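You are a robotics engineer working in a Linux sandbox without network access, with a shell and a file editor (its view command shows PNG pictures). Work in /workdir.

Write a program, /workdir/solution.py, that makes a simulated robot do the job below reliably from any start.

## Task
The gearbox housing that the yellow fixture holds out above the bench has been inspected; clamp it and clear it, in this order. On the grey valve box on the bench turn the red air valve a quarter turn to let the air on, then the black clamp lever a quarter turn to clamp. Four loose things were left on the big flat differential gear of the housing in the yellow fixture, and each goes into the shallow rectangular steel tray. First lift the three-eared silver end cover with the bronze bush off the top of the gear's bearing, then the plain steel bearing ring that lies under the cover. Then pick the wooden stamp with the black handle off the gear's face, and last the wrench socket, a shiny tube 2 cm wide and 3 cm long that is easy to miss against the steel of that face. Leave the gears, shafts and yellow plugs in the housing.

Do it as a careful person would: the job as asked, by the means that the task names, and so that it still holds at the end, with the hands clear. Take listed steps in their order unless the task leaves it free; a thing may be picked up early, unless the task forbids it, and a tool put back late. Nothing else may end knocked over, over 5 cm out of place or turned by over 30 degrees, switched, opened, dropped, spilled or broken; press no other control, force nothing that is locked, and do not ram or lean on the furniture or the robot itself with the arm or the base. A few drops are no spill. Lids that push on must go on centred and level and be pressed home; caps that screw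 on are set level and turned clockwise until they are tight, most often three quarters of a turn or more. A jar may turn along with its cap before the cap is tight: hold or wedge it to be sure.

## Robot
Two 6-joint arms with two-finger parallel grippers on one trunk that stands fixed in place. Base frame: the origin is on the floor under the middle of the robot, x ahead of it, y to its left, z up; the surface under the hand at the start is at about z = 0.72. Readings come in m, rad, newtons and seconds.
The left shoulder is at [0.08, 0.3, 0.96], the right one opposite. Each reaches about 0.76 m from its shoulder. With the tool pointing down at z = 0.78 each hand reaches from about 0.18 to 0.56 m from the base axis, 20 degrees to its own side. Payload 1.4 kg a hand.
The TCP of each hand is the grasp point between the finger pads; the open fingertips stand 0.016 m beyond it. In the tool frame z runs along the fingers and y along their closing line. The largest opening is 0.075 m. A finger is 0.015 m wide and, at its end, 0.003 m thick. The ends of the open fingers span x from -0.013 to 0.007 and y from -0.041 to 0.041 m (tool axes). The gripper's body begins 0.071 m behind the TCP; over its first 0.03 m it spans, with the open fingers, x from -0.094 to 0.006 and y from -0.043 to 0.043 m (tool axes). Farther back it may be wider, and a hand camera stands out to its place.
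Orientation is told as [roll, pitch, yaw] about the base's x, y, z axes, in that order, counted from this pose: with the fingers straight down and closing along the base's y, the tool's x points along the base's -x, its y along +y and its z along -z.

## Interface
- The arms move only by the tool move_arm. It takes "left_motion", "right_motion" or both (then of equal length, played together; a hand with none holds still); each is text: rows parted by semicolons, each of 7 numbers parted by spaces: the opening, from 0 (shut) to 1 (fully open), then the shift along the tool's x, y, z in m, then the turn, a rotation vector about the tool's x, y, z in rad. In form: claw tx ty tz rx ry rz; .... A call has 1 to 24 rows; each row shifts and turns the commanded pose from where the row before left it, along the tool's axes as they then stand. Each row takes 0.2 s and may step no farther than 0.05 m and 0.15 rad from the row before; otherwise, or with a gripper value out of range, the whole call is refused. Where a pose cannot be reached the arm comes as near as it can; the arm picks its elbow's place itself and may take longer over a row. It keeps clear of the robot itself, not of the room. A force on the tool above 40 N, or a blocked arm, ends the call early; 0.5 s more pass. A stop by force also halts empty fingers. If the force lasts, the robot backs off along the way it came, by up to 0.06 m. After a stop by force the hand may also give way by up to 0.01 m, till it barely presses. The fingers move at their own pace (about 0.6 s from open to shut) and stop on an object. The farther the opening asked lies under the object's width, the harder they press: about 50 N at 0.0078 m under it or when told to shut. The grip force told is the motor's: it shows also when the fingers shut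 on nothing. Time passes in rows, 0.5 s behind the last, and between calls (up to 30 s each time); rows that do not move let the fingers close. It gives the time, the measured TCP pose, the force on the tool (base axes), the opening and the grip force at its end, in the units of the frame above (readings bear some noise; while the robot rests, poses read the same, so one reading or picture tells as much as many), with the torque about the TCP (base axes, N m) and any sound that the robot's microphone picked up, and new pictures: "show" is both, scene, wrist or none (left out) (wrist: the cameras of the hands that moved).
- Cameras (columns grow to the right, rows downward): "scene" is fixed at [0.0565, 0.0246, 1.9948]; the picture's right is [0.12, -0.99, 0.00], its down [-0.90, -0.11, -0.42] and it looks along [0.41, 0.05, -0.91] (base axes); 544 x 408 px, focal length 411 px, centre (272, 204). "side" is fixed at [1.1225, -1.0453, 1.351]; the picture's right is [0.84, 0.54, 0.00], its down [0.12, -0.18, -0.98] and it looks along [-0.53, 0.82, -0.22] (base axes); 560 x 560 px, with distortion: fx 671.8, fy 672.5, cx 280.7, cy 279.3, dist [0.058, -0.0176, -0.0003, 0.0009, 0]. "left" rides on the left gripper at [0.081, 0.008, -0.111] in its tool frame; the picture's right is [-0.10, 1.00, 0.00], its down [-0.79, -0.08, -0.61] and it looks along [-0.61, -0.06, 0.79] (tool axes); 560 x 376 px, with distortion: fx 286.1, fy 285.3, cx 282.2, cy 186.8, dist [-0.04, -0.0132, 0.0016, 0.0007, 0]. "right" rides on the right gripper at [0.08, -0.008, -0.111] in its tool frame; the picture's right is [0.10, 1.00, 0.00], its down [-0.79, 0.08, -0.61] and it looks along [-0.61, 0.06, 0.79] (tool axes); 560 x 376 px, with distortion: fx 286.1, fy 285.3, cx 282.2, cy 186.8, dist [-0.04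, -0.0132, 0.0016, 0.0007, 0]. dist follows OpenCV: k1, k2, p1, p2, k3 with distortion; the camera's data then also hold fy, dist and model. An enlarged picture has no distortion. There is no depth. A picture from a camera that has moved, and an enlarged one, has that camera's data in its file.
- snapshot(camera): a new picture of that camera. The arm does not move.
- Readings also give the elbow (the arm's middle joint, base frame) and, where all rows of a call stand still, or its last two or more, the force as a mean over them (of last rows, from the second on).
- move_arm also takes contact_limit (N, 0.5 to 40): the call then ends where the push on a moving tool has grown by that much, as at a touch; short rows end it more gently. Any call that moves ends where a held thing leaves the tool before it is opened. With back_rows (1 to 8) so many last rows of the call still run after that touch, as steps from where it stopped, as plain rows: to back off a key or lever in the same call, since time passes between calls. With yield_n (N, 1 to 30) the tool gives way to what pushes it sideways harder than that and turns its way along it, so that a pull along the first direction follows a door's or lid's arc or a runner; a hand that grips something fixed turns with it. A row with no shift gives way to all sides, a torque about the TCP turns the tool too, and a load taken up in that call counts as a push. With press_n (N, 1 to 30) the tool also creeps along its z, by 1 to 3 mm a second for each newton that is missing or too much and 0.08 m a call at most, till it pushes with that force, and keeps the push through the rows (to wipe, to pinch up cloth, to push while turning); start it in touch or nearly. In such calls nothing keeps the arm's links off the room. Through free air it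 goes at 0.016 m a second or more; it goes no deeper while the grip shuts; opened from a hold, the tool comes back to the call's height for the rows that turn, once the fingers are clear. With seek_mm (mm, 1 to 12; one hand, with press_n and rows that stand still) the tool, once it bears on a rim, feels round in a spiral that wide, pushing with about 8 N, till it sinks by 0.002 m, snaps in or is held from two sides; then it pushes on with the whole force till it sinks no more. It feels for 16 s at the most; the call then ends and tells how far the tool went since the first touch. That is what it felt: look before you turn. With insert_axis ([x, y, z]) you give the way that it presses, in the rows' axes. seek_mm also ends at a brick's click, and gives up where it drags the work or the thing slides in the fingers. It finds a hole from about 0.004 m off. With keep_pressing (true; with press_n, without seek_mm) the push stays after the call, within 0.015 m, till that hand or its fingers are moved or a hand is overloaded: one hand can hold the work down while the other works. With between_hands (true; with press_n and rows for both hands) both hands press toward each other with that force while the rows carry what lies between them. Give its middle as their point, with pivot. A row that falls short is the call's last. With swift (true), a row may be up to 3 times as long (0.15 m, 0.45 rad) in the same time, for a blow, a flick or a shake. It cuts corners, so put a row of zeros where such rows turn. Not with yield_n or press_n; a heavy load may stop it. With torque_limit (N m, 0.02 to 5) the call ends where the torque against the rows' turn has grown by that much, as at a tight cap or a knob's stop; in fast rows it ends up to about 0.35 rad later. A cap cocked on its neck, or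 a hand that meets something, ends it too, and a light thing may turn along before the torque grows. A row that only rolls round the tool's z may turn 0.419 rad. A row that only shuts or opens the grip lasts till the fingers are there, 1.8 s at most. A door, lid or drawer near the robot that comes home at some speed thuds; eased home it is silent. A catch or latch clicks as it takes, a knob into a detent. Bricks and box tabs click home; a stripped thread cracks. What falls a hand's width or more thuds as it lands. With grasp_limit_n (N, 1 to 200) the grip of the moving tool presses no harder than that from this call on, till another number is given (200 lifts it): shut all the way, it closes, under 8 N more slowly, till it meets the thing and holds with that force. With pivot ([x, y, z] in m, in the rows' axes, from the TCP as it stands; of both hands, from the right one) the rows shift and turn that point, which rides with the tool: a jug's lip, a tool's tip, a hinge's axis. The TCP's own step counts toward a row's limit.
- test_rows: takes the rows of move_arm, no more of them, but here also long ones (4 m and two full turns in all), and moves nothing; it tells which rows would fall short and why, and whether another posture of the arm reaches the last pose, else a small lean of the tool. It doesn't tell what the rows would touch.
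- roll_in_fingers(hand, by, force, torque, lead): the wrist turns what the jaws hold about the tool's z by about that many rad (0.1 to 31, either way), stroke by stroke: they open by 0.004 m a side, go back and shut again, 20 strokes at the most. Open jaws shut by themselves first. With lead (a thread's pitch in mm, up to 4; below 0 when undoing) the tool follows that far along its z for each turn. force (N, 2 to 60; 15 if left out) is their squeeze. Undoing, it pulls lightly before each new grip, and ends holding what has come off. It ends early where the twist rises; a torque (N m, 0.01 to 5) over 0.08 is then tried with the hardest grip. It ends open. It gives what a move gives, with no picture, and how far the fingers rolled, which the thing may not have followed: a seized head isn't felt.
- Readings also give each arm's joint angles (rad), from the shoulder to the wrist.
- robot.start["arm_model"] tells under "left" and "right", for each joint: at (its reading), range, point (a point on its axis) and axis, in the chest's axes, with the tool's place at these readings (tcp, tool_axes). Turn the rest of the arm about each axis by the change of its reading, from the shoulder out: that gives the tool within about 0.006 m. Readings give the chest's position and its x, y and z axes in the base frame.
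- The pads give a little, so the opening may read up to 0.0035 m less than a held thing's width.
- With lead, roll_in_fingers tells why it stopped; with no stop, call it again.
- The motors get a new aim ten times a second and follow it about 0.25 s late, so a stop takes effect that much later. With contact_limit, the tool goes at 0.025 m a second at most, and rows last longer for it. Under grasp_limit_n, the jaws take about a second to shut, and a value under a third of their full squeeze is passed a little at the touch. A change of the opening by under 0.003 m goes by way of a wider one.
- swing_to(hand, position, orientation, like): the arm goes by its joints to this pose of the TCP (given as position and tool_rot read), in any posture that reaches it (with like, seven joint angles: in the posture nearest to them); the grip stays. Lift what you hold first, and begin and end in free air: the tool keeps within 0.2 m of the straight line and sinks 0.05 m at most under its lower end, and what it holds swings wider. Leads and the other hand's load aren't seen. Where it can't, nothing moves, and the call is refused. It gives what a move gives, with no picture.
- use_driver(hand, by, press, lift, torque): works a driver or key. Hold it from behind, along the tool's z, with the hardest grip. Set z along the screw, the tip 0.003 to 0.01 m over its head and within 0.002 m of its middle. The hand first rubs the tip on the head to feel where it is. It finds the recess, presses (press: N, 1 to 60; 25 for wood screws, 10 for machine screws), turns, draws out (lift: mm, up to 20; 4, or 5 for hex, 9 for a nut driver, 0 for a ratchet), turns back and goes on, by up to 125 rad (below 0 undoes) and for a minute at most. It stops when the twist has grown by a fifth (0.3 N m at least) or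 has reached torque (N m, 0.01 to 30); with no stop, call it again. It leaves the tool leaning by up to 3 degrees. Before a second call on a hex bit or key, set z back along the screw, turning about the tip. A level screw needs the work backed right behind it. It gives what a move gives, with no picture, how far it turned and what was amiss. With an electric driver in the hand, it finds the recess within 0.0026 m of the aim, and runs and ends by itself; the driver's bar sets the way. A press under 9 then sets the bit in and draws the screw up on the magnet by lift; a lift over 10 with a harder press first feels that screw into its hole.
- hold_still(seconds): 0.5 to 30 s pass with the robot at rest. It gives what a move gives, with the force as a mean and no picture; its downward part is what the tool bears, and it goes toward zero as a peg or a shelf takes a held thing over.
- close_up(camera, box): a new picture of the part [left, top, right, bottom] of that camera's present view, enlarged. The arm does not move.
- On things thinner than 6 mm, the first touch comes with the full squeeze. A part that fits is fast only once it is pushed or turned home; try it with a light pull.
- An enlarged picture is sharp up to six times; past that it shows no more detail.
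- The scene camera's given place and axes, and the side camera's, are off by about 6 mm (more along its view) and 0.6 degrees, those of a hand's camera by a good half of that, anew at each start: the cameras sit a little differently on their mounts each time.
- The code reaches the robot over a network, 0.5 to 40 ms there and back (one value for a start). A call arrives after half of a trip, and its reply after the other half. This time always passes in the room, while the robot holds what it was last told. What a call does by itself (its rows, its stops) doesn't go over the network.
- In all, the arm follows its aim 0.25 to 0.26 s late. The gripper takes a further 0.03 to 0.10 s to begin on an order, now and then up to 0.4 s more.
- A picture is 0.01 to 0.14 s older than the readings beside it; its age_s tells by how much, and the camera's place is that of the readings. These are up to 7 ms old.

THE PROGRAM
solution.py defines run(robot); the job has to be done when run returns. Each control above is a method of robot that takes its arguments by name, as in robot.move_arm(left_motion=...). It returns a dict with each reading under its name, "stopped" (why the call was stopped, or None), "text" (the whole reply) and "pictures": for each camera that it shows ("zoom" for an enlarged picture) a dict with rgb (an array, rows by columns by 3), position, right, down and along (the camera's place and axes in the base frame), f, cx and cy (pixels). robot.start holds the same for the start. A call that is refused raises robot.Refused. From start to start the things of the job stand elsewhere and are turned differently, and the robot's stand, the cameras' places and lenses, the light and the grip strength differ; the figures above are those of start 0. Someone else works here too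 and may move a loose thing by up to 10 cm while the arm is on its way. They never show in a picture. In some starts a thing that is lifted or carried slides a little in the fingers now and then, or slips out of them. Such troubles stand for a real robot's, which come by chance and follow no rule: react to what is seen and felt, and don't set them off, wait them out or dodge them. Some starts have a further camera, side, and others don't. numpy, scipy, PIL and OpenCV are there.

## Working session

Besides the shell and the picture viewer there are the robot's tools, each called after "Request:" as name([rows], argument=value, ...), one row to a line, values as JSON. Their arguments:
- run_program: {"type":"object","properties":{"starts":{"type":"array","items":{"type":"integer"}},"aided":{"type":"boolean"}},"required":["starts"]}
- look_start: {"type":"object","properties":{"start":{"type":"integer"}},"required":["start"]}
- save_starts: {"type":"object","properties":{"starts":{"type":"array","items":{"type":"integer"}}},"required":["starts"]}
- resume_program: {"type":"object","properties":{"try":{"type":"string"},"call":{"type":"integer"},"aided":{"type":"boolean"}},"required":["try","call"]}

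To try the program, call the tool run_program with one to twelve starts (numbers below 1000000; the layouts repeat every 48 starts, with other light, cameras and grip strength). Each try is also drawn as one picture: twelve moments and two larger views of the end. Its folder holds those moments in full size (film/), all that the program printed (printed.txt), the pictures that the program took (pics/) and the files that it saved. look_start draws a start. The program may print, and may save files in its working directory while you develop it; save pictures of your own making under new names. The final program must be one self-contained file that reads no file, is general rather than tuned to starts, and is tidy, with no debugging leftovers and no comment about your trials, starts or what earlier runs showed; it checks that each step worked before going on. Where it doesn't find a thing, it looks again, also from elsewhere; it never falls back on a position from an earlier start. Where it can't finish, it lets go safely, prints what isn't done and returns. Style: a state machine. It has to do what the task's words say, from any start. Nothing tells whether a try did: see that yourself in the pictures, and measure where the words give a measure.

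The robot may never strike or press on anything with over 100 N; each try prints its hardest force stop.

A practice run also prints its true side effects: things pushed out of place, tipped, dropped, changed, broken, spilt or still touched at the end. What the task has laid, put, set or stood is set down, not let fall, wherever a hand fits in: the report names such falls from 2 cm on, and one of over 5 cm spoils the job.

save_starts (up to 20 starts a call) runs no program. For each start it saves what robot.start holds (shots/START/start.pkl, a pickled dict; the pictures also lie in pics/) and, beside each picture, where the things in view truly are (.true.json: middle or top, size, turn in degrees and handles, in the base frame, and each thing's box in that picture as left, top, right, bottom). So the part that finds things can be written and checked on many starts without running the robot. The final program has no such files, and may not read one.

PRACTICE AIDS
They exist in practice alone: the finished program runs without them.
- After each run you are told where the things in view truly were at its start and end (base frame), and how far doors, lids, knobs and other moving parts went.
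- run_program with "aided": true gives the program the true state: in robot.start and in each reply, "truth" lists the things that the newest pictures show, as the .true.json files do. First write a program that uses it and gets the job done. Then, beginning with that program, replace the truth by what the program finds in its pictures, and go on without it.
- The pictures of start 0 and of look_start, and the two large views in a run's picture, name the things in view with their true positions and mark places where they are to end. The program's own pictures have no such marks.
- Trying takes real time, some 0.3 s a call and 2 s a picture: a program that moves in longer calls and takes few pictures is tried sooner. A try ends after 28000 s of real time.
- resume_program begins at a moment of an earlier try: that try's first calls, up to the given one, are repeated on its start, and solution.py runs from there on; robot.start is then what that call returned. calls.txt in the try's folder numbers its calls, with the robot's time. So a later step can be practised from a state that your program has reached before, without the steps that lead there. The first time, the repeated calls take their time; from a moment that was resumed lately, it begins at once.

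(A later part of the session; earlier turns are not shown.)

```bash
cd /workdir && cat src/20_shapes.py src/50_cell.py
```

```text
# ---------------------------------------------------------------- shapes, in millimetres

def mark(z, radius=0.0, half=(0, 0), at=(0, 0), **more):
    """An outline that shows in pictures and takes no room."""
    return Solid(z, radius, half, at, seen='t', filled=False, **more)


BENCH_Z = 0.72
FACE_Z = 1.161
HIGH_UP = 1.1  # what is higher than this is on the housing
BOX_HEIGHT = 0.055
SEAT = 0.040

GEAR = [Solid((-30, 0), 92, seen='t'), mark(0, 82), Solid((-1, 9), (65, 62), seen='t'), mark(9, 55),
        Solid((17, 20), 35.5, seen='fs'), Solid((20, 36), (35.5, 31), seen='ts'), Solid((9, 40), 27, seen='s')]
BOLTS = [(78, 106), (4, 115), (-46, 105), (-93, 68), (-113, -32), (-92, -74), (-41, -122), (3, -158)]
HOUSING = ([Solid((-200, -2), 111, seen=''), Solid((-20, -2), 15, (12, 0), (-117, 9), seen='', turn=-4),
            mark(-2, 104, arc=(90, 215)), mark(-2, 7, at=(-130, 9)), mark(-2, 15, at=(-129, 9), arc=(85, 265)),
            Solid((-200, -2), 1, (110, 45), (10, -120), seen='', turn=-42),
            Solid((-30, 30), 31, at=(55, -114), seen=''), Solid((30, 100), 10, at=(55, -114), seen=''),
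            Solid((-30, 26), 31, at=(131, 12), seen='')]
           + [mark(-2, 4.5, at=bolt) for bolt in BOLTS]
           + [mark(-2, 9.5, at=bolt, arc=bearing(bolt) + np.array([-80, 80])) for bolt in BOLTS]
           + [Solid((-30, -2), 3, at=bolt, seen='') for bolt in BOLTS])
BULGES = ([solid for solid in HOUSING if solid.filled]
          + [Solid((-200, -2), radius, at=at, seen='')
             for radius, at in (*zip((11, 11, 10, 11, 16, 13, 16, 16), BOLTS), (113, (0, 0)), (42, (-73, 33)),
                                (15, (-130, 9)), (15, (-117, 8)))])
RING = [Solid((0, 16), 34.3, bore=(31, 25.7))]
EARS = {angle: 40 * level(angle)[:2] for angle in (0, 120, 240)}
COVER = ([Solid((0, 8.5), 35, bore=15), Solid((8.5, 19), 27, bore=15), Solid((19, 31), 14.7, bore=11.7, tint='tan')]
         + [Solid((0, 8.5), 9, at=at, seen='ft', arc=(angle - 110, angle + 110)) for angle, at in EARS.items()]
         + [mark(z, 4.8, at=at) for at in EARS.values() for z in (0, 8.5)])
STAMP = [Solid((0, 3.5), 0, (24, 12), seen='f'), Solid((3.5, 18), 1, (24, 12), tint='tan'),
         Solid((18, 41), (7, 6.2), seen='s'), Solid((41, 54), (6.2, 12.3), seen='s'),
         Solid((54, 60), (12.3, 13), seen='s'), Solid((60, 68), (13, 8.3), seen='ts')]
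SOCKET = [Solid((0, 28), 9.5)]
TRAY = [Solid((0, 25), 12, (73, 93), filled=False, seen='t'), mark(2, 6, (73, 93))]
TRAY_GLEAM = [mark(25, 9.5, (73, 93)), mark(2, 4.7, (73, 93))]  # its lines that stand out from above
VALVE_BOX = [Solid((-55, 0), 3, (66, 121), (25, -90)), mark(0, 0, (7.5, 40), (-31.5, -20)),
             mark(0, 0, (7.5, 45), (-31.5, -150)), Solid((-41, -11), 0, (0, 75), (-45.5, -90), filled=False)]


def lever(tint):
    return [Solid((0, 22), 10.5, seen='fs', tint=tint), Solid((14, 32), 2, (33.5, 3.5), (26, 0), tint=tint)]


FINGER_EDGES = [[(4.4, 41.2, 16.3), (4.4, 45, -8.7), (4.4, 61, -46.7)], [(4.4, 37.3, 13.3), (4.4, 42, -54.5)],
                [(1.4, 38.5, 17.3), (-1.6, 38, 16.5), (-7.6, 38, 14.3), (-19.6, 38.5, 2.3), (-32.8, 39, -12.7),
                 (-48, 40.4, -29)], [(4.4, 45, -61.2), (4.4, 60, -60.9)]]
OPEN_FINGERS = [Wire(np.array(edge) * [1, side, 1]) for edge in FINGER_EDGES for side in (1, -1)]
FINGER_SECTIONS = [(15, -8, 3.5), (8, -14, 4.5), (0, -21, 6), (-9, -29, 7.5), (-20, -39, 12), (-32, -50, 17),
                   (-46, -62, 23.5), (-60, -70, 23.5)]  # place along the finger, upper edge, thickness
GRIPPER_BODY = np.array(list(product((0.006, -0.094), (-0.045, 0.045), (-0.068, -0.1))))
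FULL_OPENING = 0.075
EMPTY = 0.0015  # the most that the jaws read when they are shut on nothing
FINGERTIP = np.array([0.0065, 0.0, 0.016])  # its lower corner
PAD = np.array([-0.002, 0.0, 0.006])
BLACK_PIVOT = np.array([0.0, -0.125, 0.0])
TRAY_WALLS = [Solid((0, 25), 1, half, at, seen='') for side in (1, -1)
              for half, at in (((2, 104), (82 * side, 0)), ((84, 2), (0, 102 * side)))]
BENCH = [Solid((-470, -441), 0, (215, 450), (-170, -275), seen='')]  # its front part, from the gear's face
BLUE_TRAY = ([Solid((-441, -423), 1, (3, 170), (-114, -59), seen='')]
             + [Solid((-441, -415), 27, at=(-67, y), seen='') for y in (61, -19, -99, -179)])
TRUNK = Thing([Solid((820, 905), 10, (125, 420), (50, 0), seen='')]
              + [Solid((905, 1010), 60, at=(70, 300 * side), seen='') for side in (1, -1)], np.zeros(3))


# ---------------------------------------------------------------- where things are

SURE = 0.45  # the likeness from which a fallen part is taken to be itself


class Pinch(NamedTuple):
    """A place to hold a fallen part by, in millimetres about its axis, which recurs every so many degrees."""
    radius: float
    z: float
    width: float
    closing: tuple = (1, 0, 0)  # the line of the jaws: outward, round the axis, along it
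    every: int = 15

    def opening(self):
        return min(self.width / 1000 + 0.024, FULL_OPENING)


@dataclass(eq=False)
class Part:
    """A loose thing to be cleared. Lengths are in metres."""
    name: str
    shape: list
    tips: float          # height of the fingertips above its foot, to take it off the gear
    past: float          # how far they must be past its middle, or the jaws squeeze it out
    opening: float       # of the jaws as they come in for that
    widths: tuple        # least and most between the jaws when they hold it so
    corner: tuple        # of the tray that it goes to
    runs_on: float       # ahead of the fingers, as it swings flat there
    rests: list          # the ways that it can lie after a fall, each a tilt and a twist in degrees
    leans: list          # and, roughly, lean on something
    pinches: list
    sag: float = 0.0     # of the stretched arm under its weight
    place: str = 'gear'  # or 'astray', 'tray'
    thing: Thing = None  # as it was last seen
    stood: Thing = None  # as it last stood on the gear
    missed: list = field(default_factory=list)     # headings from which taking or laying it failed
    searches: list = field(default_factory=list)   # whether each found it
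    ruled_out: list = field(default_factory=list)  # what was mistaken for it, or could not be got at


class Cell:
    """What the cameras have shown of the work place."""

    def __init__(self, robot, hands):
        self.robot, self.hands = robot, hands
        self.cover = Part('end cover', COVER, 0.019, 0.004, 0.045, (0.028, 0.033), (1, 1), 0.008,
                          [(0, 0), (180, 0), (138, 22), (138, 98)], list(product((22, 48, 158), (0, 60))),
                          [Pinch(0, 25, 29), Pinch(0, 14, 54), Pinch(25, 4, 20), Pinch(24, 9.5, 19, (0, 0, 1)),
                           Pinch(41, 4, 18, (0, 1, 0), 120)], 0.02)
        self.ring = Part('bearing ring', RING, -0.003, 0.0, 0.075, (0.063, 0.071), (-1, -1), 0.007,
                         [(0, 0), (180, 0)], [(22, 0), (158, 0)],
                         [Pinch(30, 8, 9), Pinch(0, 8, 68.6)], 0.012)
        self.stamp = Part('stamp', STAMP, 0.041, 0.003, 0.050, (0.010, 0.028), (1, -1), -0.004,
                          [(0, 0), (103, 0), (91, 90)], [(25, 0), (25, 90), (65, 0), (65, 90), (115, 90)],
                          [Pinch(0, 57, 26), Pinch(0, 31, 14)])
        self.socket = Part('socket', SOCKET, 0.011, 0.004, 0.042, (0.016, 0.031), (-1, 1), 0.0,
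                           [(0, 0), (85, 0)], [],
                           [Pinch(0, 14, 19), Pinch(0, 14, 28, (0, 0, 1))])
        self.parts = [self.cover, self.ring, self.stamp, self.socket]
        self.gear = self.box = self.tray = self.levers = None
        self.scene = View(robot.start['pictures']['scene'])
        self.backdrop = np.full(self.scene.rgb.shape, np.nan)

    def next_part(self):
        return next((part for part in self.parts if part.place in ('gear', 'astray')), None)

    def things_on(self, place, *but):
        return [part.thing for part in self.parts if part.thing and part.place == place and part not in but]

    def accounted_for(self, part):
        return self.things_on('tray') + part.ruled_out

    def fixed(self, shape):
        return Thing(shape, self.gear.at, self.gear.yaw)

    def in_tray(self, thing):
        return (np.abs(self.tray.local(thing.hull())) < np.r_[TRAY[0].half + TRAY[0].radius + 0.002, 0.1]).all()

    def room_for_tray(self, points):
        """On the bench, and off the valve box and the blue tray, whose outlines are much like the steel tray's."""
        gaps = np.minimum(self.box.distance(points), self.fixed(BLUE_TRAY).distance(points))
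        return (self.fixed(BENCH).distance(points) < 0.01) & (gaps > 0.073)

    # ---- pictures

    def snapshot(self, camera):
        return View(self.robot.snapshot(camera=camera)['pictures'][camera])

    def overview(self):
        self.scene = self.snapshot('scene')
        return self.scene

    def views(self):
        """The overview, and then what each other camera shows."""
        yield self.scene
        yield from (self.snapshot(camera) for camera in self.robot.start['pictures'] if camera != 'scene')

    def close_up(self, point, radius):
        scene = self.scene
        half = radius * scene.f / np.linalg.norm(point - scene.eye) * scene.size / scene.size[1]
        corner = np.clip(scene.pixels(point) - half, 0, scene.size - 2 * half)
        box = [int(value) for value in (*corner, *(corner + 2 * half))]
        return View(self.robot.close_up(camera='scene', box=box)['pictures']['zoom'])

    def bare_detail(self):
        """The detail of the overview, with no numbers where the arms are."""
        arms = self.scene.covered(ball for hand in self.hands for ball in hand.bulk())
        return np.where(arms[..., None], np.nan, self.scene.detail())

    def keep_backdrop(self):
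        """Note how the work place looks, wherever the arms do not hide it."""
        now = self.bare_detail()
        self.backdrop = np.where(np.isnan(now), self.backdrop, now)

    def changes(self, part):
        """Spots on the bench where something of a part's size has come into the overview, the plainest first."""
        scene, now = self.scene, self.bare_detail()
        fresh = np.abs(now - self.backdrop)
        change = np.minimum(fresh, np.abs(now)) - 0.5 * cv2.dilate(np.nan_to_num(abs(self.backdrop)), np.ones((3, 3)))
        change = np.clip(np.nan_to_num(change.max(2)) - 3 * np.nanmedian(fresh), 0, 0.06)
        known = [(at + UP * 0.01, size + 0.01) for at, size in map(Thing.footprint, self.accounted_for(part))]
        change[scene.covered(known + [(point, 0.009) for point in Sketch(scene, [self.tray]).pairs[:, 0]])] = 0
        size = Thing(part.shape, UP).footprint()[1] * scene.f / np.linalg.norm(self.tray.at - scene.eye)
        change = cv2.GaussianBlur(change, (0, 0), 0.75 * size + 1)
        rows, columns = np.nonzero((change > 0.005) & (change == cv2.dilate(change, np.ones((9, 9)))))
        for pixel in np.c_[columns, rows][np.argsort(-change[rows, columns])]:
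            low, high = (scene.on_plane(pixel, z) - UP * 0.01 for z in (BENCH_Z + 0.01, FACE_Z))
            if self.fixed(BENCH).distance(low) < 0.01 < min(self.box.distance(low), self.fixed(BULGES).distance(high)):
                yield low

    # ---- finding things: each tells whether it did

    def find_box(self, view):
        found = []
        for pixel in patches(view.tint_map('red') > 0.5)[:8]:
            box = Thing(VALVE_BOX, view.on_plane(pixel, BENCH_Z + BOX_HEIGHT + 0.025) - UP * 0.025)
            things = [box, Thing(lever('red'), box.at, -90), Thing(lever('black'), box.world(BLACK_PIVOT))]
            found.append(seek(view, things, 0.035, 100, samples=5000))
        if not found:
            return False
        things, _ = likeliest(found)
        view = self.close_up(things[0].world([0.02, -0.09, 0]), 0.16)
        (self.box, *self.levers), fit = seek(view, things, 0.02, 8, samples=10000)
        return fit.edges > 0.38

    def find_gear(self, view):
        at = np.array([0.6, 0.0, FACE_Z])
        things = [Thing(GEAR, at), Thing(RING, at + UP * SEAT), Thing(COVER[:3], at + UP * (SEAT + 0.016))]
        things, _ = seek(view, things, (0.3, 0.6), samples=40000)
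        view = self.close_up(things[0].at, 0.17)
        (gear, ring, cover), _ = seek(view, things, 0.02, samples=4000)
        (housing,), fit = seek(view, [Thing(HOUSING, gear.at, self.box.yaw)], 0.002, 10, [gear], 1000)
        self.gear = Thing(GEAR + HOUSING, gear.at, housing.yaw)
        self.ring.thing = self.ring.stood = ring
        self.cover.thing = self.cover.stood = Thing(COVER, cover.at)
        return fit.edges > 0.35

    def find_tray(self, view):
        """Anywhere on the bench at first, and later near where it was; what lies in it has gone along."""
        zones = [(self.gear.world([-0.22, y, BENCH_Z - FACE_Z]), 0.17) for y in np.linspace(-0.65, 0.15, 6)]
        if self.tray:
            zones = [(self.tray.at, 0.01), (self.tray.at, 0.12)]
        guesses = [seek(view, [Thing(TRAY_GLEAM, at)], reach, 90, samples=40000, allowed=self.room_for_tray)
                   for at, reach in zones]
        tray, most = None, 0.5
        for things, _ in sorted(guesses, key=lambda guess: -guess[1].edges)[:3]:
            view = self.close_up(things[0].at, 0.16)
            (thing,), fit = seek(view, things, 0.015, 5, [TRUNK], 4000, self.room_for_tray)
            score = fit.edges - 0.3 * np.mean(~view.shows(thing.hull()))
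            if score > most:
                tray, most = thing, score
            if most > 0.65:
                break
        if tray is None:
            return False
        old = self.tray or Thing(TRAY, tray.at)
        self.tray = Thing(TRAY, tray.at, old.yaw + wrap(2 * (tray.yaw - old.yaw)) / 2)
        for part in self.parts:
            if part.place == 'tray':
                part.thing = part.thing.swung(old.at, self.tray.yaw - old.yaw).shifted(tray.at - old.at)
        return True

    def find_on_gear(self, part, view):
        """Standing on the gear: where it was last, or else anywhere on the face."""
        others = self.things_on('gear', part, self.socket)
        if part is self.socket:
            at, clearness = odd_spot(view, self.gear, others)
            if clearness > 1.2:
                part.thing = part.stood = Thing(SOCKET, at)
            return clearness > 1.2

        def on_face(points):
            return np.abs(np.linalg.norm(points - self.gear.at, axis=1) - 0.078) < 0.016

        def stands_near(guess):
            (thing,), fit = likeliest(seek(view, [guess.swung(guess.at, turn)], 0.008, swing, [self.gear, *others])
                                      for turn in ((0, 30, 60, 90) if part is self.cover else (0,)))
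            found = fit.edges > (0.49 if part is self.stamp and fit.tint < 0.25 else 0.38)
            if found:
                part.thing = part.stood = thing
            return found

        swing = 0 if part is self.ring else 15
        if part.thing and stands_near(part.thing):
            return True
        return part is self.stamp and stands_near(
            seek(view, [Thing(STAMP, self.gear.at)], 0.094, 90, samples=200000, allowed=on_face)[0][0])

    def recognise(self, view, part, spot, reach):
        taken = [thing.plinth(30) for thing in self.accounted_for(part)]
        return recognise(view, part, spot, reach, [self.box, self.fixed(GEAR + BLUE_TRAY), *taken])

    def leaning_ring(self, view):
        """How the ring would lean on its bearing after sliding off it, and how well that fits the view."""
        slant = Thing(RING, self.gear.at + [0.023, 0, 0.033], rot([0, math.radians(41), 0]))
        others = [self.gear, *self.things_on('gear', self.ring)]
        (thing,), fit = likeliest(seek(view, [slant.swung(self.gear.at, angle)], 0.005, 8, others, 500, tilt=4)
                                  for angle in range(0, 360, 20))
        return thing, fit.edges

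    def find_fallen(self, part, spots):
        """Any way up, round the likeliest of some spots. Each has a reach, and a wide one holds more look-alikes.

        A doubtful likeness does not count while the part may still stand on the gear. Unless the part has just been
        laid in the tray, it calls for a nearer look."""
        found, most = None, SURE if part.thing is part.stood and not part.searches else 0.37
        for spot, reach in spots:
            view = self.close_up(spot, reach + 0.06)
            fits = [self.recognise(view, part, spot, reach)]
            if part is self.ring and spot[2] > HIGH_UP:
                fits.append(self.leaning_ring(view))
            thing, score = max(fits, key=lambda pair: pair[1])
            if score - 0.8 * reach > most:
                found, most = thing, score - 0.8 * reach
            if most > 0.55:
                break
        if found:
            sure = most > SURE or not part.searches and part.thing and self.in_tray(part.thing)
            part.thing, part.place = found, 'tray' if sure and self.in_tray(found) else 'astray'
        return found is not None
```

```bash
cd /workdir && cat src/30_vision.py; ls runs/074_start2010; cat runs/074_start2010/printed.txt; wc -l runs/074_start2010/calls.txt; ls runs/074_start2010/pics | grep png | tail -70 | tr '\n' ' '
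```

```text
# ---------------------------------------------------------------- pictures and model fitting

class View:
    """A picture without distortion, and the pinhole camera that took it."""

    def __init__(self, picture):
        self.eye = np.array(picture['position'], float)
        self.axes = squared(np.stack([picture[k] for k in ('right', 'down', 'along')], 1))
        self.f = float(picture['f'])
        self.centre = np.array([picture['cx'], picture['cy']]) - 0.5
        self.rgb = np.ascontiguousarray(picture['rgb'])
        self.size = np.array(self.rgb.shape[1::-1])
        if picture.get('dist') is not None:
            ideal = np.array([[self.f, 0, self.centre[0]], [0, self.f, self.centre[1]], [0, 0, 1]])
            real = ideal.copy()
            real[1, 1] = picture.get('fy', self.f)
            maps = cv2.initUndistortRectifyMap(real, np.array(picture['dist'], float), None, ideal,
                                               tuple(self.size), cv2.CV_32FC1)
            self.rgb = cv2.remap(self.rgb, *maps, cv2.INTER_CUBIC, borderMode=cv2.BORDER_REPLICATE)
        self.tone = np.log(self.rgb.astype(np.float32) + 15)
        self.tone -= np.median(self.tone - self.tone.mean(2, keepdims=True), axis=(0, 1)) + np.median(self.tone)
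        self.maps, self.blind = {}, []  # the latter: outlines in the picture of what is in the camera's way

    def placed(self, pose):
        view = copy.copy(self)
        view.eye, view.axes = pose
        return view

    def pixels(self, points):
        local = (points - self.eye) @ self.axes
        return self.centre + self.f * local[..., :2] / np.maximum(local[..., 2:], 1e-3)

    def on_plane(self, pixels, z):
        rays = np.concatenate([(pixels - self.centre) / self.f, np.ones_like(pixels[..., :1])], -1) @ self.axes.T
        return self.eye + rays * (z - self.eye[2]) / rays[..., 2:]

    def shows(self, points, border=2):
        pixels = self.pixels(points)
        return ((pixels > border) & (pixels < self.size - 1 - border)).all(-1)

    def unblocked(self, points):
        mask = np.zeros(self.size[::-1], np.uint8)
        for outline in self.blind:
            cv2.fillConvexPoly(mask, cv2.convexHull(np.int32(outline)), 1)
        columns, rows = np.int32(np.clip(self.pixels(points), 0, self.size - 1)).T
        return cv2.dilate(mask, np.ones((9, 9)))[rows, columns] == 0

    def covered(self, balls):
        """The pixels that show balls, each given by its centre and radius."""
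        mask = np.zeros(self.size[::-1], np.uint8)
        for centre, radius in balls:
            size = self.f * radius / max((centre - self.eye) @ self.axes[:, 2], radius)
            cv2.circle(mask, [int(value) for value in self.pixels(centre)], int(size), 1, -1)
        return mask > 0

    def detail(self):
        """The picture without its shading."""
        return cv2.GaussianBlur(self.tone, (0, 0), 0.8) - cv2.GaussianBlur(self.tone, (0, 0), 2.5)

    def edge_map(self, blur):
        """Edge strength, evened out over the picture, as a vector at twice the edge's angle."""
        if blur not in self.maps:
            tone = cv2.GaussianBlur(self.tone, (0, 0), 1.0)
            du, dv = cv2.Sobel(tone, -1, 1, 0) / 8, cv2.Sobel(tone, -1, 0, 1) / 8
            power = (du * du + dv * dv).mean(2)
            scale = cv2.GaussianBlur(power, (0, 0), 2.5) + 0.5 * power + 0.012 ** 2
            vectors = np.dstack([(dv * dv - du * du).mean(2) / scale, (-2 * du * dv).mean(2) / scale])
            self.maps[blur] = cv2.GaussianBlur(vectors, (0, 0), blur) if blur else vectors
        return self.maps[blur]

    def tint_map(self, tint):
        """From 0 to 1: how much each pixel has that colour."""
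        if tint not in self.maps:
            red, green, blue = cv2.split(cv2.GaussianBlur(self.tone, (0, 0), 0.7))
            self.maps[tint] = {
                'tan': np.exp(-((red - green - 0.19) / 0.12) ** 2 - ((green - blue - 0.42) / 0.24) ** 2),
                'red': np.clip((red - green - np.abs(green - blue) - 0.15) / 0.3, 0, 1),
                'black': np.clip((-np.maximum(red, blue) - 0.15) / 0.5, 0, 1)}[tint]
        return self.maps[tint]


class Sketch:
    """What a view would show of some things, to be scored for many trial moves of them at once."""

    def __init__(self, view, things, others=(), border=4, most=600):
        pairs, tints, spots = map(np.concatenate, zip(*(thing.sketch(view, 2.5) for thing in things)))
        free = view.shows(pairs[:, 0], border) & view.unblocked(pairs[:, 0])
        for thing in (*things, *others):
            free[free] = ~thing.hides(pairs[free, 0], view.eye)
        _, apart = np.unique(view.pixels(pairs[free, 0]) // 3 @ [1, 10000], return_index=True)
        kept = np.nonzero(free)[0][np.sort(apart)][::len(apart) // most + 1]
        self.view, self.pairs = view, pairs[kept]
        self.spots = {tint: spots[kept][tints[kept] == tint] for tint in sorted(set(tints[kept]) - {None})}

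    def scores(self, turns, shifts, blur=0):
        """Edge and tint scores when the things' points p go to turn @ p + shift."""
        view = self.view
        matrices = np.float32(view.axes.T @ turns)
        offsets = np.float32((shifts - view.eye) @ view.axes)[..., None]

        def project(points):
            local = matrices @ np.float32(points.T) + offsets
            scale = np.float32(view.f) / np.maximum(local[:, 2], 1e-3)
            return local[:, 0] * scale + np.float32(view.centre[0]), local[:, 1] * scale + np.float32(view.centre[1])

        if not len(self.pairs):
            return np.zeros((2, len(turns)))
        (u, v), (du, dv) = project(self.pairs[:, 0]), project(self.pairs[:, 1])
        du, dv = du - u, dv - v
        seen = cv2.remap(view.edge_map(blur), u, v, cv2.INTER_LINEAR)
        edges = (seen[..., 0] * (du * du - dv * dv) + seen[..., 1] * 2 * du * dv) / (du * du + dv * dv + 1e-9)
        tints = [cv2.remap(view.tint_map(tint), *project(spots), cv2.INTER_LINEAR).mean(1)
                 for tint, spots in self.spots.items()]
        return np.array([edges.mean(1), np.mean(tints, axis=0) if tints else np.zeros(len(turns))])

    def information(self, pivot):
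        """How firmly the edges pin down a shift and a turn about the pivot: an inverse covariance."""
        points = self.pairs[:, 0]
        pixels = self.view.pixels(points)
        across = (self.view.pixels(self.pairs[:, 1]) - pixels)[:, ::-1] * [1, -1]
        across /= np.linalg.norm(across, axis=1, keepdims=True) + 1e-9
        moves = [*np.eye(3), *(np.cross(axis, points - pivot) for axis in np.eye(3))]
        slopes = np.array([((self.view.pixels(points + 1e-5 * move) - pixels) * across).sum(1) for move in moves]) * 1e5
        return 5 * slopes @ slopes.T / len(points)


class Fit:
    """The rigid move of sketched things that their view bears out best, found by differential evolution.

    The move is a shift (m) and a turn (rad) about the pivot; the columns of `spread` span the likely moves."""

    def __init__(self, sketch, pivot, spread, samples=2000, pull=0.02, allowed=None):
        self.sketch, self.pivot, self.spread = sketch, np.array(pivot, float), np.array(spread, float)
        self.pull, self.allowed, self.free = pull, allowed, self.spread.any(axis=0)
        random = np.random.default_rng(0)
        pool, size = random.uniform(-1, 1, (samples, 6)), 120 if samples > 1000 else 50
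        if allowed:
            pool = pool[allowed(self.pivot + pool @ self.spread[:3].T) | (np.arange(samples) < size)]
        merits = np.concatenate([self.merits(part, 2.5) for part in np.array_split(pool, samples // 500 + 1)])
        pool = pool[np.argsort(-merits)[:size]]
        for blur, rounds, leaders in ((2.5, 12, size // 2), (1.2, 12, size // 4), (0, 22, size // 10)):
            merits = self.merits(pool, blur)
            for _ in range(rounds):
                leader = pool[random.choice(np.argsort(-merits)[:leaders], size)]
                stride = random.uniform(0.2, 0.9, (size, 1))
                near = np.argsort(np.linalg.norm((leader[:, None] - pool) * self.free, axis=2), axis=1)
                a, b = pool[near[np.arange(size), random.integers(0, size // 4, (2, size))]]
                trials = leader + stride * (a - b) + random.normal(0, 0.004 * (blur + 0.3), (size, 6))
                trials = np.clip(trials, -1.5, 1.5)
                gains = self.merits(trials, blur)
                better = gains > merits
                pool[better], merits[better] = trials[better], gains[better]
        best = pool[merits.argmax()][None]
        (self.turn,), (self.shift,) = self.moves(best)
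        self.edges, self.tint = sketch.scores(*self.moves(best))[:, 0]

    def moves(self, trials):
        turns = Rotation.from_rotvec(trials @ self.spread[3:].T).as_matrix()
        return turns, self.pivot - turns @ self.pivot + trials @ self.spread[:3].T

    def merits(self, trials, blur):
        edges, tints = self.sketch.scores(*self.moves(trials), blur)
        merits = edges + (0.05 + 0.1 * blur) * tints - self.pull * trials ** 2 @ self.free
        if self.allowed:
            merits -= ~self.allowed(self.pivot + trials @ self.spread[:3].T)
        return merits

    def carried(self, thing):
        return Thing(thing.shape, self.turn @ thing.at + self.shift, self.turn @ thing.axes)

    def undone(self, pose):
        """A camera's or hand's pose, moved the other way, so that the things may stay where they are."""
        return Pose(self.shift, self.turn).inward(pose)


def seek(view, things, reach, swing=0.0, others=(), samples=2000, allowed=None, rise=0.0, tilt=0.0):
    """The things, moved together to fit a view, and the fit.

    They slide by up to reach and rise (m), and turn by up to swing and tilt (degrees)."""
    spread = np.r_[np.broadcast_to(reach, 2), rise, np.radians([tilt, tilt, swing])]
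    for border, most in ((-999, 150), (4, 600)):
        fit = Fit(Sketch(view, things, others, border, most), things[0].at, np.diag(spread), samples, 0.005, allowed)
        things = [fit.carried(thing) for thing in things]
        spread, samples = np.minimum(spread, np.repeat([0.004, 0.08], 3)), 500
    return things, fit


def likeliest(finds):
    """Of pairs of something and its fit, the one that the picture bears out best."""
    return max(finds, key=lambda find: find[1].edges)


def recognise(view, part, spot, reach, others):
    """How a part lies near a spot on a surface, beside other things, and how well that fits the view.

    It is tried on its rests, and then as leaning on something."""
    steps = np.arange(-reach, reach + 0.001, 0.003)
    shifts = np.array([(x, y, 0) for x, y in product(steps, steps) if math.hypot(x, y) < reach + 0.005])
    shifts = shifts[np.min([other.distance(spot + shifts + UP * 0.015) for other in others], axis=0) > 0.005]
    if not len(shifts):
        return None, 0.0
    turns, found = np.broadcast_to(np.eye(3), (len(shifts), 3, 3)), []
    for (tilt, twist), play in [(rest, 2) for rest in part.rests] + [(lean, 18) for lean in part.leans]:
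        if play > 2 and max(score for _, score in found) > 0.6:
            break
        guesses = []
        for heading in range(0, 360, 15):
            thing = Thing(part.shape, spot, spin(heading) @ rot([0, math.radians(tilt), 0]) @ spin(twist))
            thing = thing.shifted(spot - thing.footprint()[0])
            merits = Sketch(view, [thing], most=150).scores(turns, shifts, 3.0)[0]
            guesses.append((merits.max(), thing.shifted(shifts[merits.argmax()])))
        for _, thing in sorted(guesses, key=lambda guess: -guess[0])[:2]:
            (thing,), fit = seek(view, [thing], 0.005, 10, samples=1000, tilt=play)
            found.append((thing, fit.edges - 0.005 * play))
    return max(found, key=lambda pair: pair[1])


def patches(mask):
    """The middles of the patches in a mask, the largest first."""
    _, _, stats, middles = cv2.connectedComponentsWithStats(np.uint8(mask))
    areas = stats[1:, cv2.CC_STAT_AREA]
    return [middles[1 + k] for k in np.argsort(-areas) if areas[k] >= 8]


def odd_spot(view, gear, others):
    """Where a small upright thing breaks the circles of the gear's turned face, and how clearly."""
    radii = np.arange(0.057, 0.0895, 0.001)
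    face = (gear.at + np.array([level(angle) for angle in np.arange(0, 360, 0.75)])[:, None] * radii[:, None]
            + UP * np.interp(radii, [0.062, 0.065], [0.0095, 0.0005])[:, None])
    tone = cv2.remap(cv2.GaussianBlur(view.tone, (0, 0), 0.8), np.float32(view.pixels(face)), None, cv2.INTER_LINEAR)
    steps = np.abs(2 * tone - np.roll(tone, 2, 0) - np.roll(tone, -2, 0)).mean(2)
    steps = np.clip(steps / np.maximum(np.median(steps, axis=0), np.median(steps) + 1e-4) - 2, 0, 4)
    face = face.reshape(-1, 3)
    hidden = np.any([thing.hides(face, view.eye) for thing in (gear, *others)], axis=0)
    steps[cv2.dilate(np.uint8(hidden).reshape(steps.shape), np.ones((9, 7))) > 0] = 0
    slopes, grid = (view.eye - face) / (view.eye - face)[:, 2:], np.arange(-0.1005, 0.101, 0.001)
    votes = [np.histogram2d(*(face - gear.at + slopes * (z - face[:, 2:])).T[:2], grid, weights=steps.ravel())[0]
             for z in gear.at[2] + np.linspace(0.004, 0.024, 5)]
    votes = cv2.GaussianBlur(np.mean(votes, axis=0), (0, 0), 5)
    return gear.at + np.r_[grid[list(np.unravel_index(votes.argmax(), votes.shape))] + 0.0005, 0], votes.max()
calls.txt
film
film.png
pics
printed.txt
solution.py
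Setback: the left arm stopped in row 22 (left hand): the held thing left the tool; the commanded pose is now the measured one.
Setback: the fingers did not get the bearing ring.
Setback: the fingers did not get the socket.
Setback: the fingers did not get the socket.
Setback: the fingers did not get the socket.
Setback: the fingers did not get the socket.
Setback: the fingers did not get the socket.
Setback: the fingers did not get the socket.
Setback: the fingers did not get the socket.
Setback: the fingers did not get the socket.
Not done: the socket.
467 runs/074_start2010/calls.txt
209_left.png 212_left.png 228_scene.png 229_zoom.png 231_left.png 234_left.png 239_left.png 242_left.png 254_scene.png 255_zoom.png 259_left.png 270_left.png 272_scene.png 273_zoom.png 275_left.png 278_left.png 282_left.png 285_left.png 295_scene.png 296_zoom.png 300_left.png 312_left.png 314_scene.png 315_zoom.png 317_left.png 320_left.png 324_left.png 327_left.png 343_scene.png 344_zoom.png 346_left.png 349_left.png 353_left.png 356_left.png 365_scene.png 366_zoom.png 368_left.png 371_left.png 375_left.png 378_left.png 391_scene.png 392_zoom.png 394_left.png 397_left.png 401_left.png 404_left.png 414_scene.png 415_zoom.png 417_left.png 420_left.png 424_left.png 427_left.png 437_scene.png 438_zoom.png 440_left.png 443_left.png 447_left.png 450_left.png 464_scene.png 465_zoom.png 467_left.png 470_left.png 474_left.png 477_left.png 489_scene.png 490_zoom.png 492_left.png 495_left.png 499_left.png 502_left.png 
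```

```bash
cd /workdir && cat src/40_arm.py
```

```text
# ---------------------------------------------------------------- the arms

MOST_ROWS = 24  # of one call


class Trouble(Exception):
    """A step did not work out."""


class Chain:
    """The joints of one arm, to tell beforehand which poses it reaches."""

    def __init__(self, start, side):
        model = start['arm_model'][side]
        chest, origin = np.array(start['chest axes'], float).T, np.array(start['chest position'], float)
        self.free = [k for k, (low, high) in enumerate(model['range']) if high > low]
        self.at = np.array(model['at'])[self.free]
        self.low, self.high = np.array(model['range'])[self.free].T + [[0.04], [-0.04]]
        self.high[3] = min(self.high[3], 1.25)  # bent farther, the gripper can meet the wrist
        self.points = np.array(model['point'])[self.free] @ chest.T + origin
        self.axes = np.array(model['axis'])[self.free] @ chest.T
        self.tool = Pose(chest @ model['tcp'] + origin, squared(chest @ np.array(model['tool_axes']).T))
        self.shoulder = self.points[1]

    def forward(self, angles):
        """The tool's pose and its Jacobian."""
        turn, shift, points, axes = np.eye(3), np.zeros(3), [], []
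        for point, axis, change in zip(self.points, self.axes, angles - self.at):
            points.append(turn @ point + shift)
            axes.append(turn @ axis)
            joint = rot(axis * change)
            turn, shift = turn @ joint, turn @ (point - joint @ point) + shift
        tool = Pose(turn @ self.tool.at + shift, turn @ self.tool.axes)
        return tool, np.vstack([np.cross(axes, tool.at - np.array(points)).T, np.transpose(axes)])

    def solve(self, pose, bend, slack=0.0):
        """The nearest joint readings with the elbow's at `bend` or more, and whether they give the pose."""
        angles, low, scale = self.at, np.r_[self.low[:2], bend, self.low[3:]], np.repeat([1, 0.2], 3)
        for _ in range(25):
            tool, jacobian = self.forward(angles + slack)
            miss = np.r_[pose.at - tool.at, cv2.Rodrigues(pose.axes @ tool.axes.T)[0].ravel()] * scale
            if np.linalg.norm(miss) < 5e-4:
                return angles, True
            jacobian *= scale[:, None]
            step = jacobian.T @ np.linalg.solve(jacobian @ jacobian.T + 1e-5 * np.eye(6), miss)
            angles = np.clip(angles + step / max(1, np.abs(step).max() / 0.4), low, self.high)
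        return angles, False


class Belief:
    """A Kalman filter for how a hand truly stands at one site.

    It holds how far each joint is off its reading, and how far the site is off where the scene camera puts it."""
    SPREAD = np.r_[np.radians([0.8, 0.8, 1.0, 4.0, 1.5, 1.2]), 0.007, 0.007, 0.005]
    DRIFT = np.r_[np.radians([0.07, 0.07, 0.1, 0.3, 0.25, 0.25]), 0.0005, 0.0005, 0.0005]

    def __init__(self):
        self.error, self.doubt, self.angles = np.zeros(9), np.diag(self.SPREAD ** 2), None

    def drift(self, angles):
        if self.angles is not None:
            self.doubt += np.diag(self.DRIFT ** 2) * (1 + 6 * np.linalg.norm(angles - self.angles))
        self.angles = angles

    def learn(self, jacobian, move, information):
        expected = jacobian @ self.doubt @ jacobian.T
        gain = self.doubt @ jacobian.T @ np.linalg.inv(expected)
        self.error += gain @ move
        self.doubt -= gain @ (expected - np.linalg.inv(np.linalg.inv(expected) + information)) @ gain.T


class Hand:
    """One arm. Its poses are true ones: the readings plus an error that the hand's camera measures."""

    def __init__(self, robot, side):
        self.robot, self.side, self.reply = robot, side, robot.start
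        self.outward = 1 if side == 'left' else -1
        self.chain = Chain(robot.start, side)
        self.command = self.reading()
        self.claw, self.laden, self.adrift = 1.0, False, False
        self.site, self.beliefs = None, collections.defaultdict(Belief)
        self.camera = View(robot.start['pictures'][side])
        self.mount = self.find_mount(self.camera)

    def find_mount(self, view):
        """Where the camera sits on the hand, from its picture of the open fingers."""
        view = view.placed(self.reading().inward(Pose(view.eye, view.axes)))
        fit = Fit(Sketch(view, [Thing(OPEN_FINGERS, np.zeros(3))]), view.eye, 0.013 * np.eye(6), 3000)
        return fit.undone(Pose(view.eye, view.axes)) if fit.edges > 0.35 else Pose(view.eye, view.axes)

    def reading(self):
        turn = Rotation.from_euler('xyz', self.reply[self.side + '_tool_rot']).as_matrix()
        return Pose(np.array(self.reply[self.side + '_position'], float), turn @ TOOL_DOWN)

    def angles(self):
        return np.array(self.reply[self.side + '_joint angles'])[self.chain.free]

    def error_at(self, angles):
        """The tool's true pose at some joint readings, in the axes of the pose that is read there."""
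        error = self.beliefs[self.site].error
        true = self.chain.forward(angles + error[:6])[0]
        return self.chain.forward(angles)[0].inward(Pose(true.at + error[6:], true.axes))

    def pose(self):
        return self.reading().outward(self.error_at(self.angles()))

    def solve(self, pose):
        error = self.beliefs[self.site].error
        return self.chain.solve(Pose(pose.at - error[6:], pose.axes), 0.49, error[:6])

    def as_read(self, pose):
        return pose.outward(self.error_at(self.solve(pose)[0]).inward(Pose(np.zeros(3), np.eye(3))))

    def width(self):
        return self.reply[self.side + '_grip_width']

    def lag(self):
        return np.linalg.norm(self.command.at - self.reading().at)

    def sag(self):
        return self.command.at[2] - self.reading().at[2]

    def reaches(self, *poses):
        return all(self.solve(pose)[1] for pose in poses)

    def within_reach(self, command):
        """A commanded pose, with the fingers as much flatter as keeps the elbow from straightening."""
        poses = [Pose(command.at, command.axes @ rot([0, -tilt, 0])) for tilt in np.arange(0, 0.35, 0.01)]
        return next((pose for pose in poses if self.chain.solve(pose, 0.44)[1]), command)

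    def heading_to(self, point):
        return bearing(point - self.chain.shoulder)

    def steepest(self, at, heading, dips):
        """The pose at a point with the first of the dips that the arm can take."""
        poses = [Pose(at, attitude(heading, dip)) for dip in dips]
        return next((pose for pose in poses if self.reaches(pose)), poses[-1])

    def send(self, rows, **options):
        """Play rows. Gives how many of them ran, since a row that is out of reach ends the call."""
        text = '; '.join(' '.join('%.5f' % value for value in (self.claw, *row)) for row in rows)
        self.reply = self.robot.move_arm(**{self.side + '_motion': text}, **options)
        stopped, short = self.reply['stopped'], re.search(r'out of reach.*?row (\d+)', self.reply['text'])
        for row in rows:
            self.command = self.command.outward(Pose(row[:3], rot(row[3:])))
        sagging = self.laden and self.lag() < 0.06
        if stopped or short:
            self.command, self.adrift = self.reading(), True
        if stopped and not (sagging and 'blocked' in stopped):
            raise Trouble('the %s arm %s' % (self.side, stopped))
        return int(short[1]) if short else len(rows)

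    def anchor(self):
        """Command the present pose outright, if a call that ended early has left the commanded one in doubt."""
        if self.adrift:
            self.command, self.adrift = self.reading(), False
            at, turn, angles = (self.reply[self.side + key] for key in ('_position', '_tool_rot', '_joint angles'))
            with contextlib.suppress(self.robot.Refused):
                self.reply = self.robot.swing_to(hand=self.side, position=at, orientation=turn, like=angles)

    def steps(self, goals, pace):
        """Poses on straight lines from the commanded one through the goals, gently at both ends of each call."""
        knots = [self.command, *goals]
        turns = [rotvec(a.axes.T @ b.axes) for a, b in zip(knots, goals)]
        run = np.cumsum([0] + [max(np.linalg.norm(b.at - a.at), np.linalg.norm(turn) / 3, 1e-6)
                               for a, b, turn in zip(knots, goals, turns)])
        count = math.ceil(run[-1] / pace * MOST_ROWS / (MOST_ROWS - 1)) + 1
        strides = np.where(np.arange(1, count + 1) % MOST_ROWS < 2, 1, 2)
        strides[-1] = 1
        places = np.interp(np.cumsum(strides) / strides.sum() * run[-1], run, np.arange(len(knots)))
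        return [Pose(knots[k].at + (place - k) * (knots[k + 1].at - knots[k].at),
                     knots[k].axes @ rot((place - k) * turns[k]))
                for place, k in zip(places, np.minimum(places.astype(int), len(turns) - 1))]

    def round_trunk(self, poses):
        """The steps of a way, led out ahead of the trunk and back again where the hand would meet it."""
        shifts = np.outer(np.arange(0, 0.13, 0.005), [1, 0, 0.5])
        needs = [np.argmax(self.clearance(at + shifts, axes, self.width(), [TRUNK]) > -0.002) for at, axes in poses]
        extra = max(needs) // 2
        poses, needs = [self.command] * extra + poses + poses[-1:] * extra, [0] * extra + needs + needs[-1:] * extra
        order = np.arange(len(poses))
        ramped = np.max(needs - 2 * np.abs(order - order[:, None]), axis=1)
        return [Pose(at + shift, axes) for (at, axes), shift in zip(poses, shifts[ramped])]

    def follow(self, goals, pace, lead=0.03, **options):
        """Go through the goals, leading the command by what the soft joints now trail it, up to lead (m)."""
        if not self.laden:
            self.anchor()
        reading = self.reading()
        lag = np.r_[self.command.at - reading.at, rotvec(self.command.axes @ reading.axes.T)]
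        lag *= min(1.0, lead / (np.linalg.norm(lag[:3]) + 1e-9))
        goals = [self.within_reach(Pose(at + lag[:3], rot(lag[3:]) @ axes)) for at, axes in map(self.as_read, goals)]
        poses = self.round_trunk(self.steps(goals, pace))
        for _ in range(8):
            rows = [before.inward(pose) for before, pose in zip([self.command, *poses], poses[:MOST_ROWS])]
            poses = poses[self.send([np.r_[row.at, rotvec(row.axes)] for row in rows], **options):]
            if not poses:
                return
            poses = self.steps(poses[1:] or poses, pace)
        raise Trouble('the way is beyond the reach of the %s arm' % self.side)

    def travel(self, *goals, **options):
        self.follow(goals, 0.02 if self.laden else 0.035, **options)

    def creep(self, *goals, **options):
        self.follow(goals, 0.008, **options)

    def aim(self, point):
        """Bring the TCP in line with a point by the wrist alone, whose joints stick the least."""
        for _ in range(4):
            angles = self.chain.solve(self.command, 0.3)[0]
            tool, jacobian = self.chain.forward(angles)
            turn = np.linalg.lstsq(jacobian[:3, 3:5], point - self.pose().at, rcond=None)[0]
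            size = np.linalg.norm(jacobian[:3, 3:5] @ turn)
            if size < 0.002:
                return
            angles = angles + np.r_[0, 0, 0, turn * min(1.0, 0.008 / size), 0]
            row = tool.inward(self.chain.forward(angles)[0])
            self.send([np.r_[row.at, rotvec(row.axes)], np.zeros(6)])

    def stroke(self, way):
        """Come down to a way and push along it until its end, a firm stop, or a lever that snaps free; then rise."""
        places = np.array([pose.at for pose in way])
        self.travel(way[0].moved(up=0.065))
        self.creep(way[0].moved(up=0.04))
        self.creep(way[0])
        for _ in range(30):
            gaps = np.linalg.norm((places - self.pose().at)[:, :2], axis=1)
            left = len(way) - 1 - gaps.argmin()
            if left == 0 or gaps.min() > 0.010 or self.lag() > (0.028 if left < 12 else 0.088):
                break
            self.creep(way[min(gaps.argmin() + 6, len(way) - 1)], lead=0.09)
        self.creep(self.pose(), lead=0.0)
        self.travel(self.pose().moved(up=0.06), lead=0.0)

    def open_to(self, width):
        self.claw = min(width / FULL_OPENING, 1.0)
        self.send(np.zeros((3, 6)), grasp_limit_n=200)

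    def share_in_view(self, pose, points):
        return self.camera.placed(pose.outward(self.mount)).shows(points, 20).mean()

    def look(self):
        self.reply = self.robot.hold_still(seconds=0.5)
        return self.blinded(View(self.robot.snapshot(camera=self.side)['pictures'][self.side]))

    def blinded(self, view):
        """The hand's view in its true place, less what the fingers and the gripper's body hide."""
        fingers = self.outline(self.width())[0][:8 * len(FINGER_SECTIONS)]
        view.blind = [view.placed(self.mount).pixels(points)
                      for points in (fingers[fingers[:, 1] > 0], fingers[fingers[:, 1] < 0], GRIPPER_BODY)]
        return view.placed(self.pose().outward(self.mount))

    def register(self, things, others=()):
        """Look at known things, which others may hide, and learn the hand's error from them. Gives the view."""
        view, belief = self.look(), self.beliefs[self.site]
        first = belief.angles is None
        belief.drift(self.angles())
        jacobian = np.c_[self.chain.forward(self.angles())[1], np.eye(6, 3)]
        spread = 2.5 * np.linalg.cholesky(jacobian @ belief.doubt @ jacobian.T)
        start = self.pose()

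        def search(*rough):
            pose = start
            for share, samples, border, most in (rough, (0.3, 1000, 4, 600)):
                sketch = Sketch(view.placed(pose.outward(self.mount)), things, others, border, most)
                fit = Fit(sketch, pose.at, share * spread, samples, 0.02 * share)
                pose = fit.undone(pose)
            return pose, fit

        found, fit = likeliest([search(share, 30000, -50, 200) for share in (0.8, 1, 1.3)] if first
                               else [search(1, 4000, -5, 200)])
        if fit.edges < (0.24 if first else 0.2):
            del self.beliefs[self.site]
            raise Trouble('the %s hand does not recognise what is before it' % self.side)
        move = np.r_[found.at - start.at, rotvec(found.axes @ start.axes.T)]
        belief.learn(jacobian, move, fit.sketch.information(found.at))
        return view.placed(self.pose().outward(self.mount))

    def bulk(self):
        """Balls (centre, radius) that hold the whole arm."""
        tool = self.pose()
        joints = [self.chain.shoulder, self.reply[self.side + '_elbow'], tool.point(WRIST), tool.backed(0.04).at]
        balls = [(centre, 0.085) for a, b in zip(joints, joints[1:]) for centre in np.linspace(a, b, 8)]
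        return [*balls, (tool.point(self.mount.at), 0.05)]

    def outline(self, opening):
        """Balls (centres in the tool's axes, radii) that stand for the fingers, the body and the camera."""
        balls = [(x, side * (opening * 500 + y), z, 1.5)
                 for z, upper, thick in FINGER_SECTIONS for side in (1, -1)
                 for x, y in ((5, 1.5), (5, thick - 1.5), (upper / 2, thick - 1.5), (upper + 1.5, 1.5))]
        balls += [(x, y, z, 6) for x in (0, -45, -88) for y in (-50, -25, 0, 25, 50) for z in (-72, -100)]
        balls += [(-40, 0, z, 40) for z in (-140, -180, -220)]
        balls += [(x, 9 * self.outward, z, radius)
                  for x, z, radius in ((20, -121, 8), (38, -121, 8), (56, -121, 8), (88, -121, 10), (82, -115, 13))]
        balls += [(x, y * self.outward, z, 2) for x, z in ((100, -123), (89, -109), (86, -134)) for y in (1, 9, 17)]
        balls = np.array(balls) / 1000.0
        return balls[:, :3], balls[:, 3]

    def clearance(self, at, axes, opening, obstacles):
        """The least gap between the hand and the obstacles, for one tool position or many."""
        centres, radii = self.outline(opening)
        points = np.asarray(at)[..., None, :] + centres @ axes.T
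        return np.min([(thing.distance(points) - radii).min(-1) for thing in obstacles], axis=0)
```

```bash
cd /workdir && cat /tmp/sheet.py; python /tmp/sheet.py runs/074_start2010 /tmp/s1.png 315_zoom 320_left 327_left 344_zoom 346_left 349_left 353_left 356_left 366_zoom; sed -n 300,345p runs/074_start2010/calls.txt | cut -c1-170
```

```text
import sys, cv2, numpy as np
d=sys.argv[1]; out=sys.argv[2]; names=sys.argv[3:]
ims=[]
for n in names:
    im=cv2.imread(f'{d}/pics/{n}.png'); s=min(400/im.shape[1],300/im.shape[0]); im=cv2.resize(im,None,fx=s,fy=s,interpolation=cv2.INTER_AREA)
    c=np.zeros((300,400,3),np.uint8); c[:im.shape[0],:im.shape[1]]=im[:300,:400]; cv2.putText(c,n,(5,15),0,0.5,(0,255,255),1); ims.append(c)
while len(ims)%4: ims.append(np.zeros((300,400,3),np.uint8))
cv2.imwrite(out,np.vstack([np.hstack(ims[i:i+4]) for i in range(0,len(ims),4)]))
300 504.2 s move_arm
301 505.1 s move_arm
302 506.1 s move_arm
303 507.1 s move_arm
304 511.2 s move_arm
305 513.4 s move_arm
306 513.4 s snapshot
307 513.5 s close_up
308 514.8 s hold_still
309 514.8 s snapshot
310 516.3 s move_arm
311 517.3 s hold_still
312 517.4 s snapshot
313 526.4 s move_arm
314 528.3 s move_arm
315 529.3 s hold_still
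316 529.4 s snapshot
317 531.8 s move_arm
318 532.8 s hold_still
319 532.9 s snapshot
320 535.5 s move_arm
321 536.9 s move_arm
322 537.8 s move_arm
323 539.2 s move_arm
324 540.5 s move_arm
325 543.9 s move_arm
326 545.5 s move_arm
327 545.5 s snapshot
328 545.6 s close_up
329 546.8 s hold_still
330 546.9 s snapshot
331 548.3 s move_arm
332 549.4 s hold_still
333 549.4 s snapshot
334 559.4 s move_arm
335 561.3 s move_arm
336 562.4 s hold_still
337 562.4 s snapshot
338 564.9 s move_arm
339 566.0 s hold_still
340 566.0 s snapshot
341 568.7 s move_arm
342 569.6 s move_arm
343 571.0 s move_arm
344 571.9 s move_arm
345 572.9 s move_arm
```

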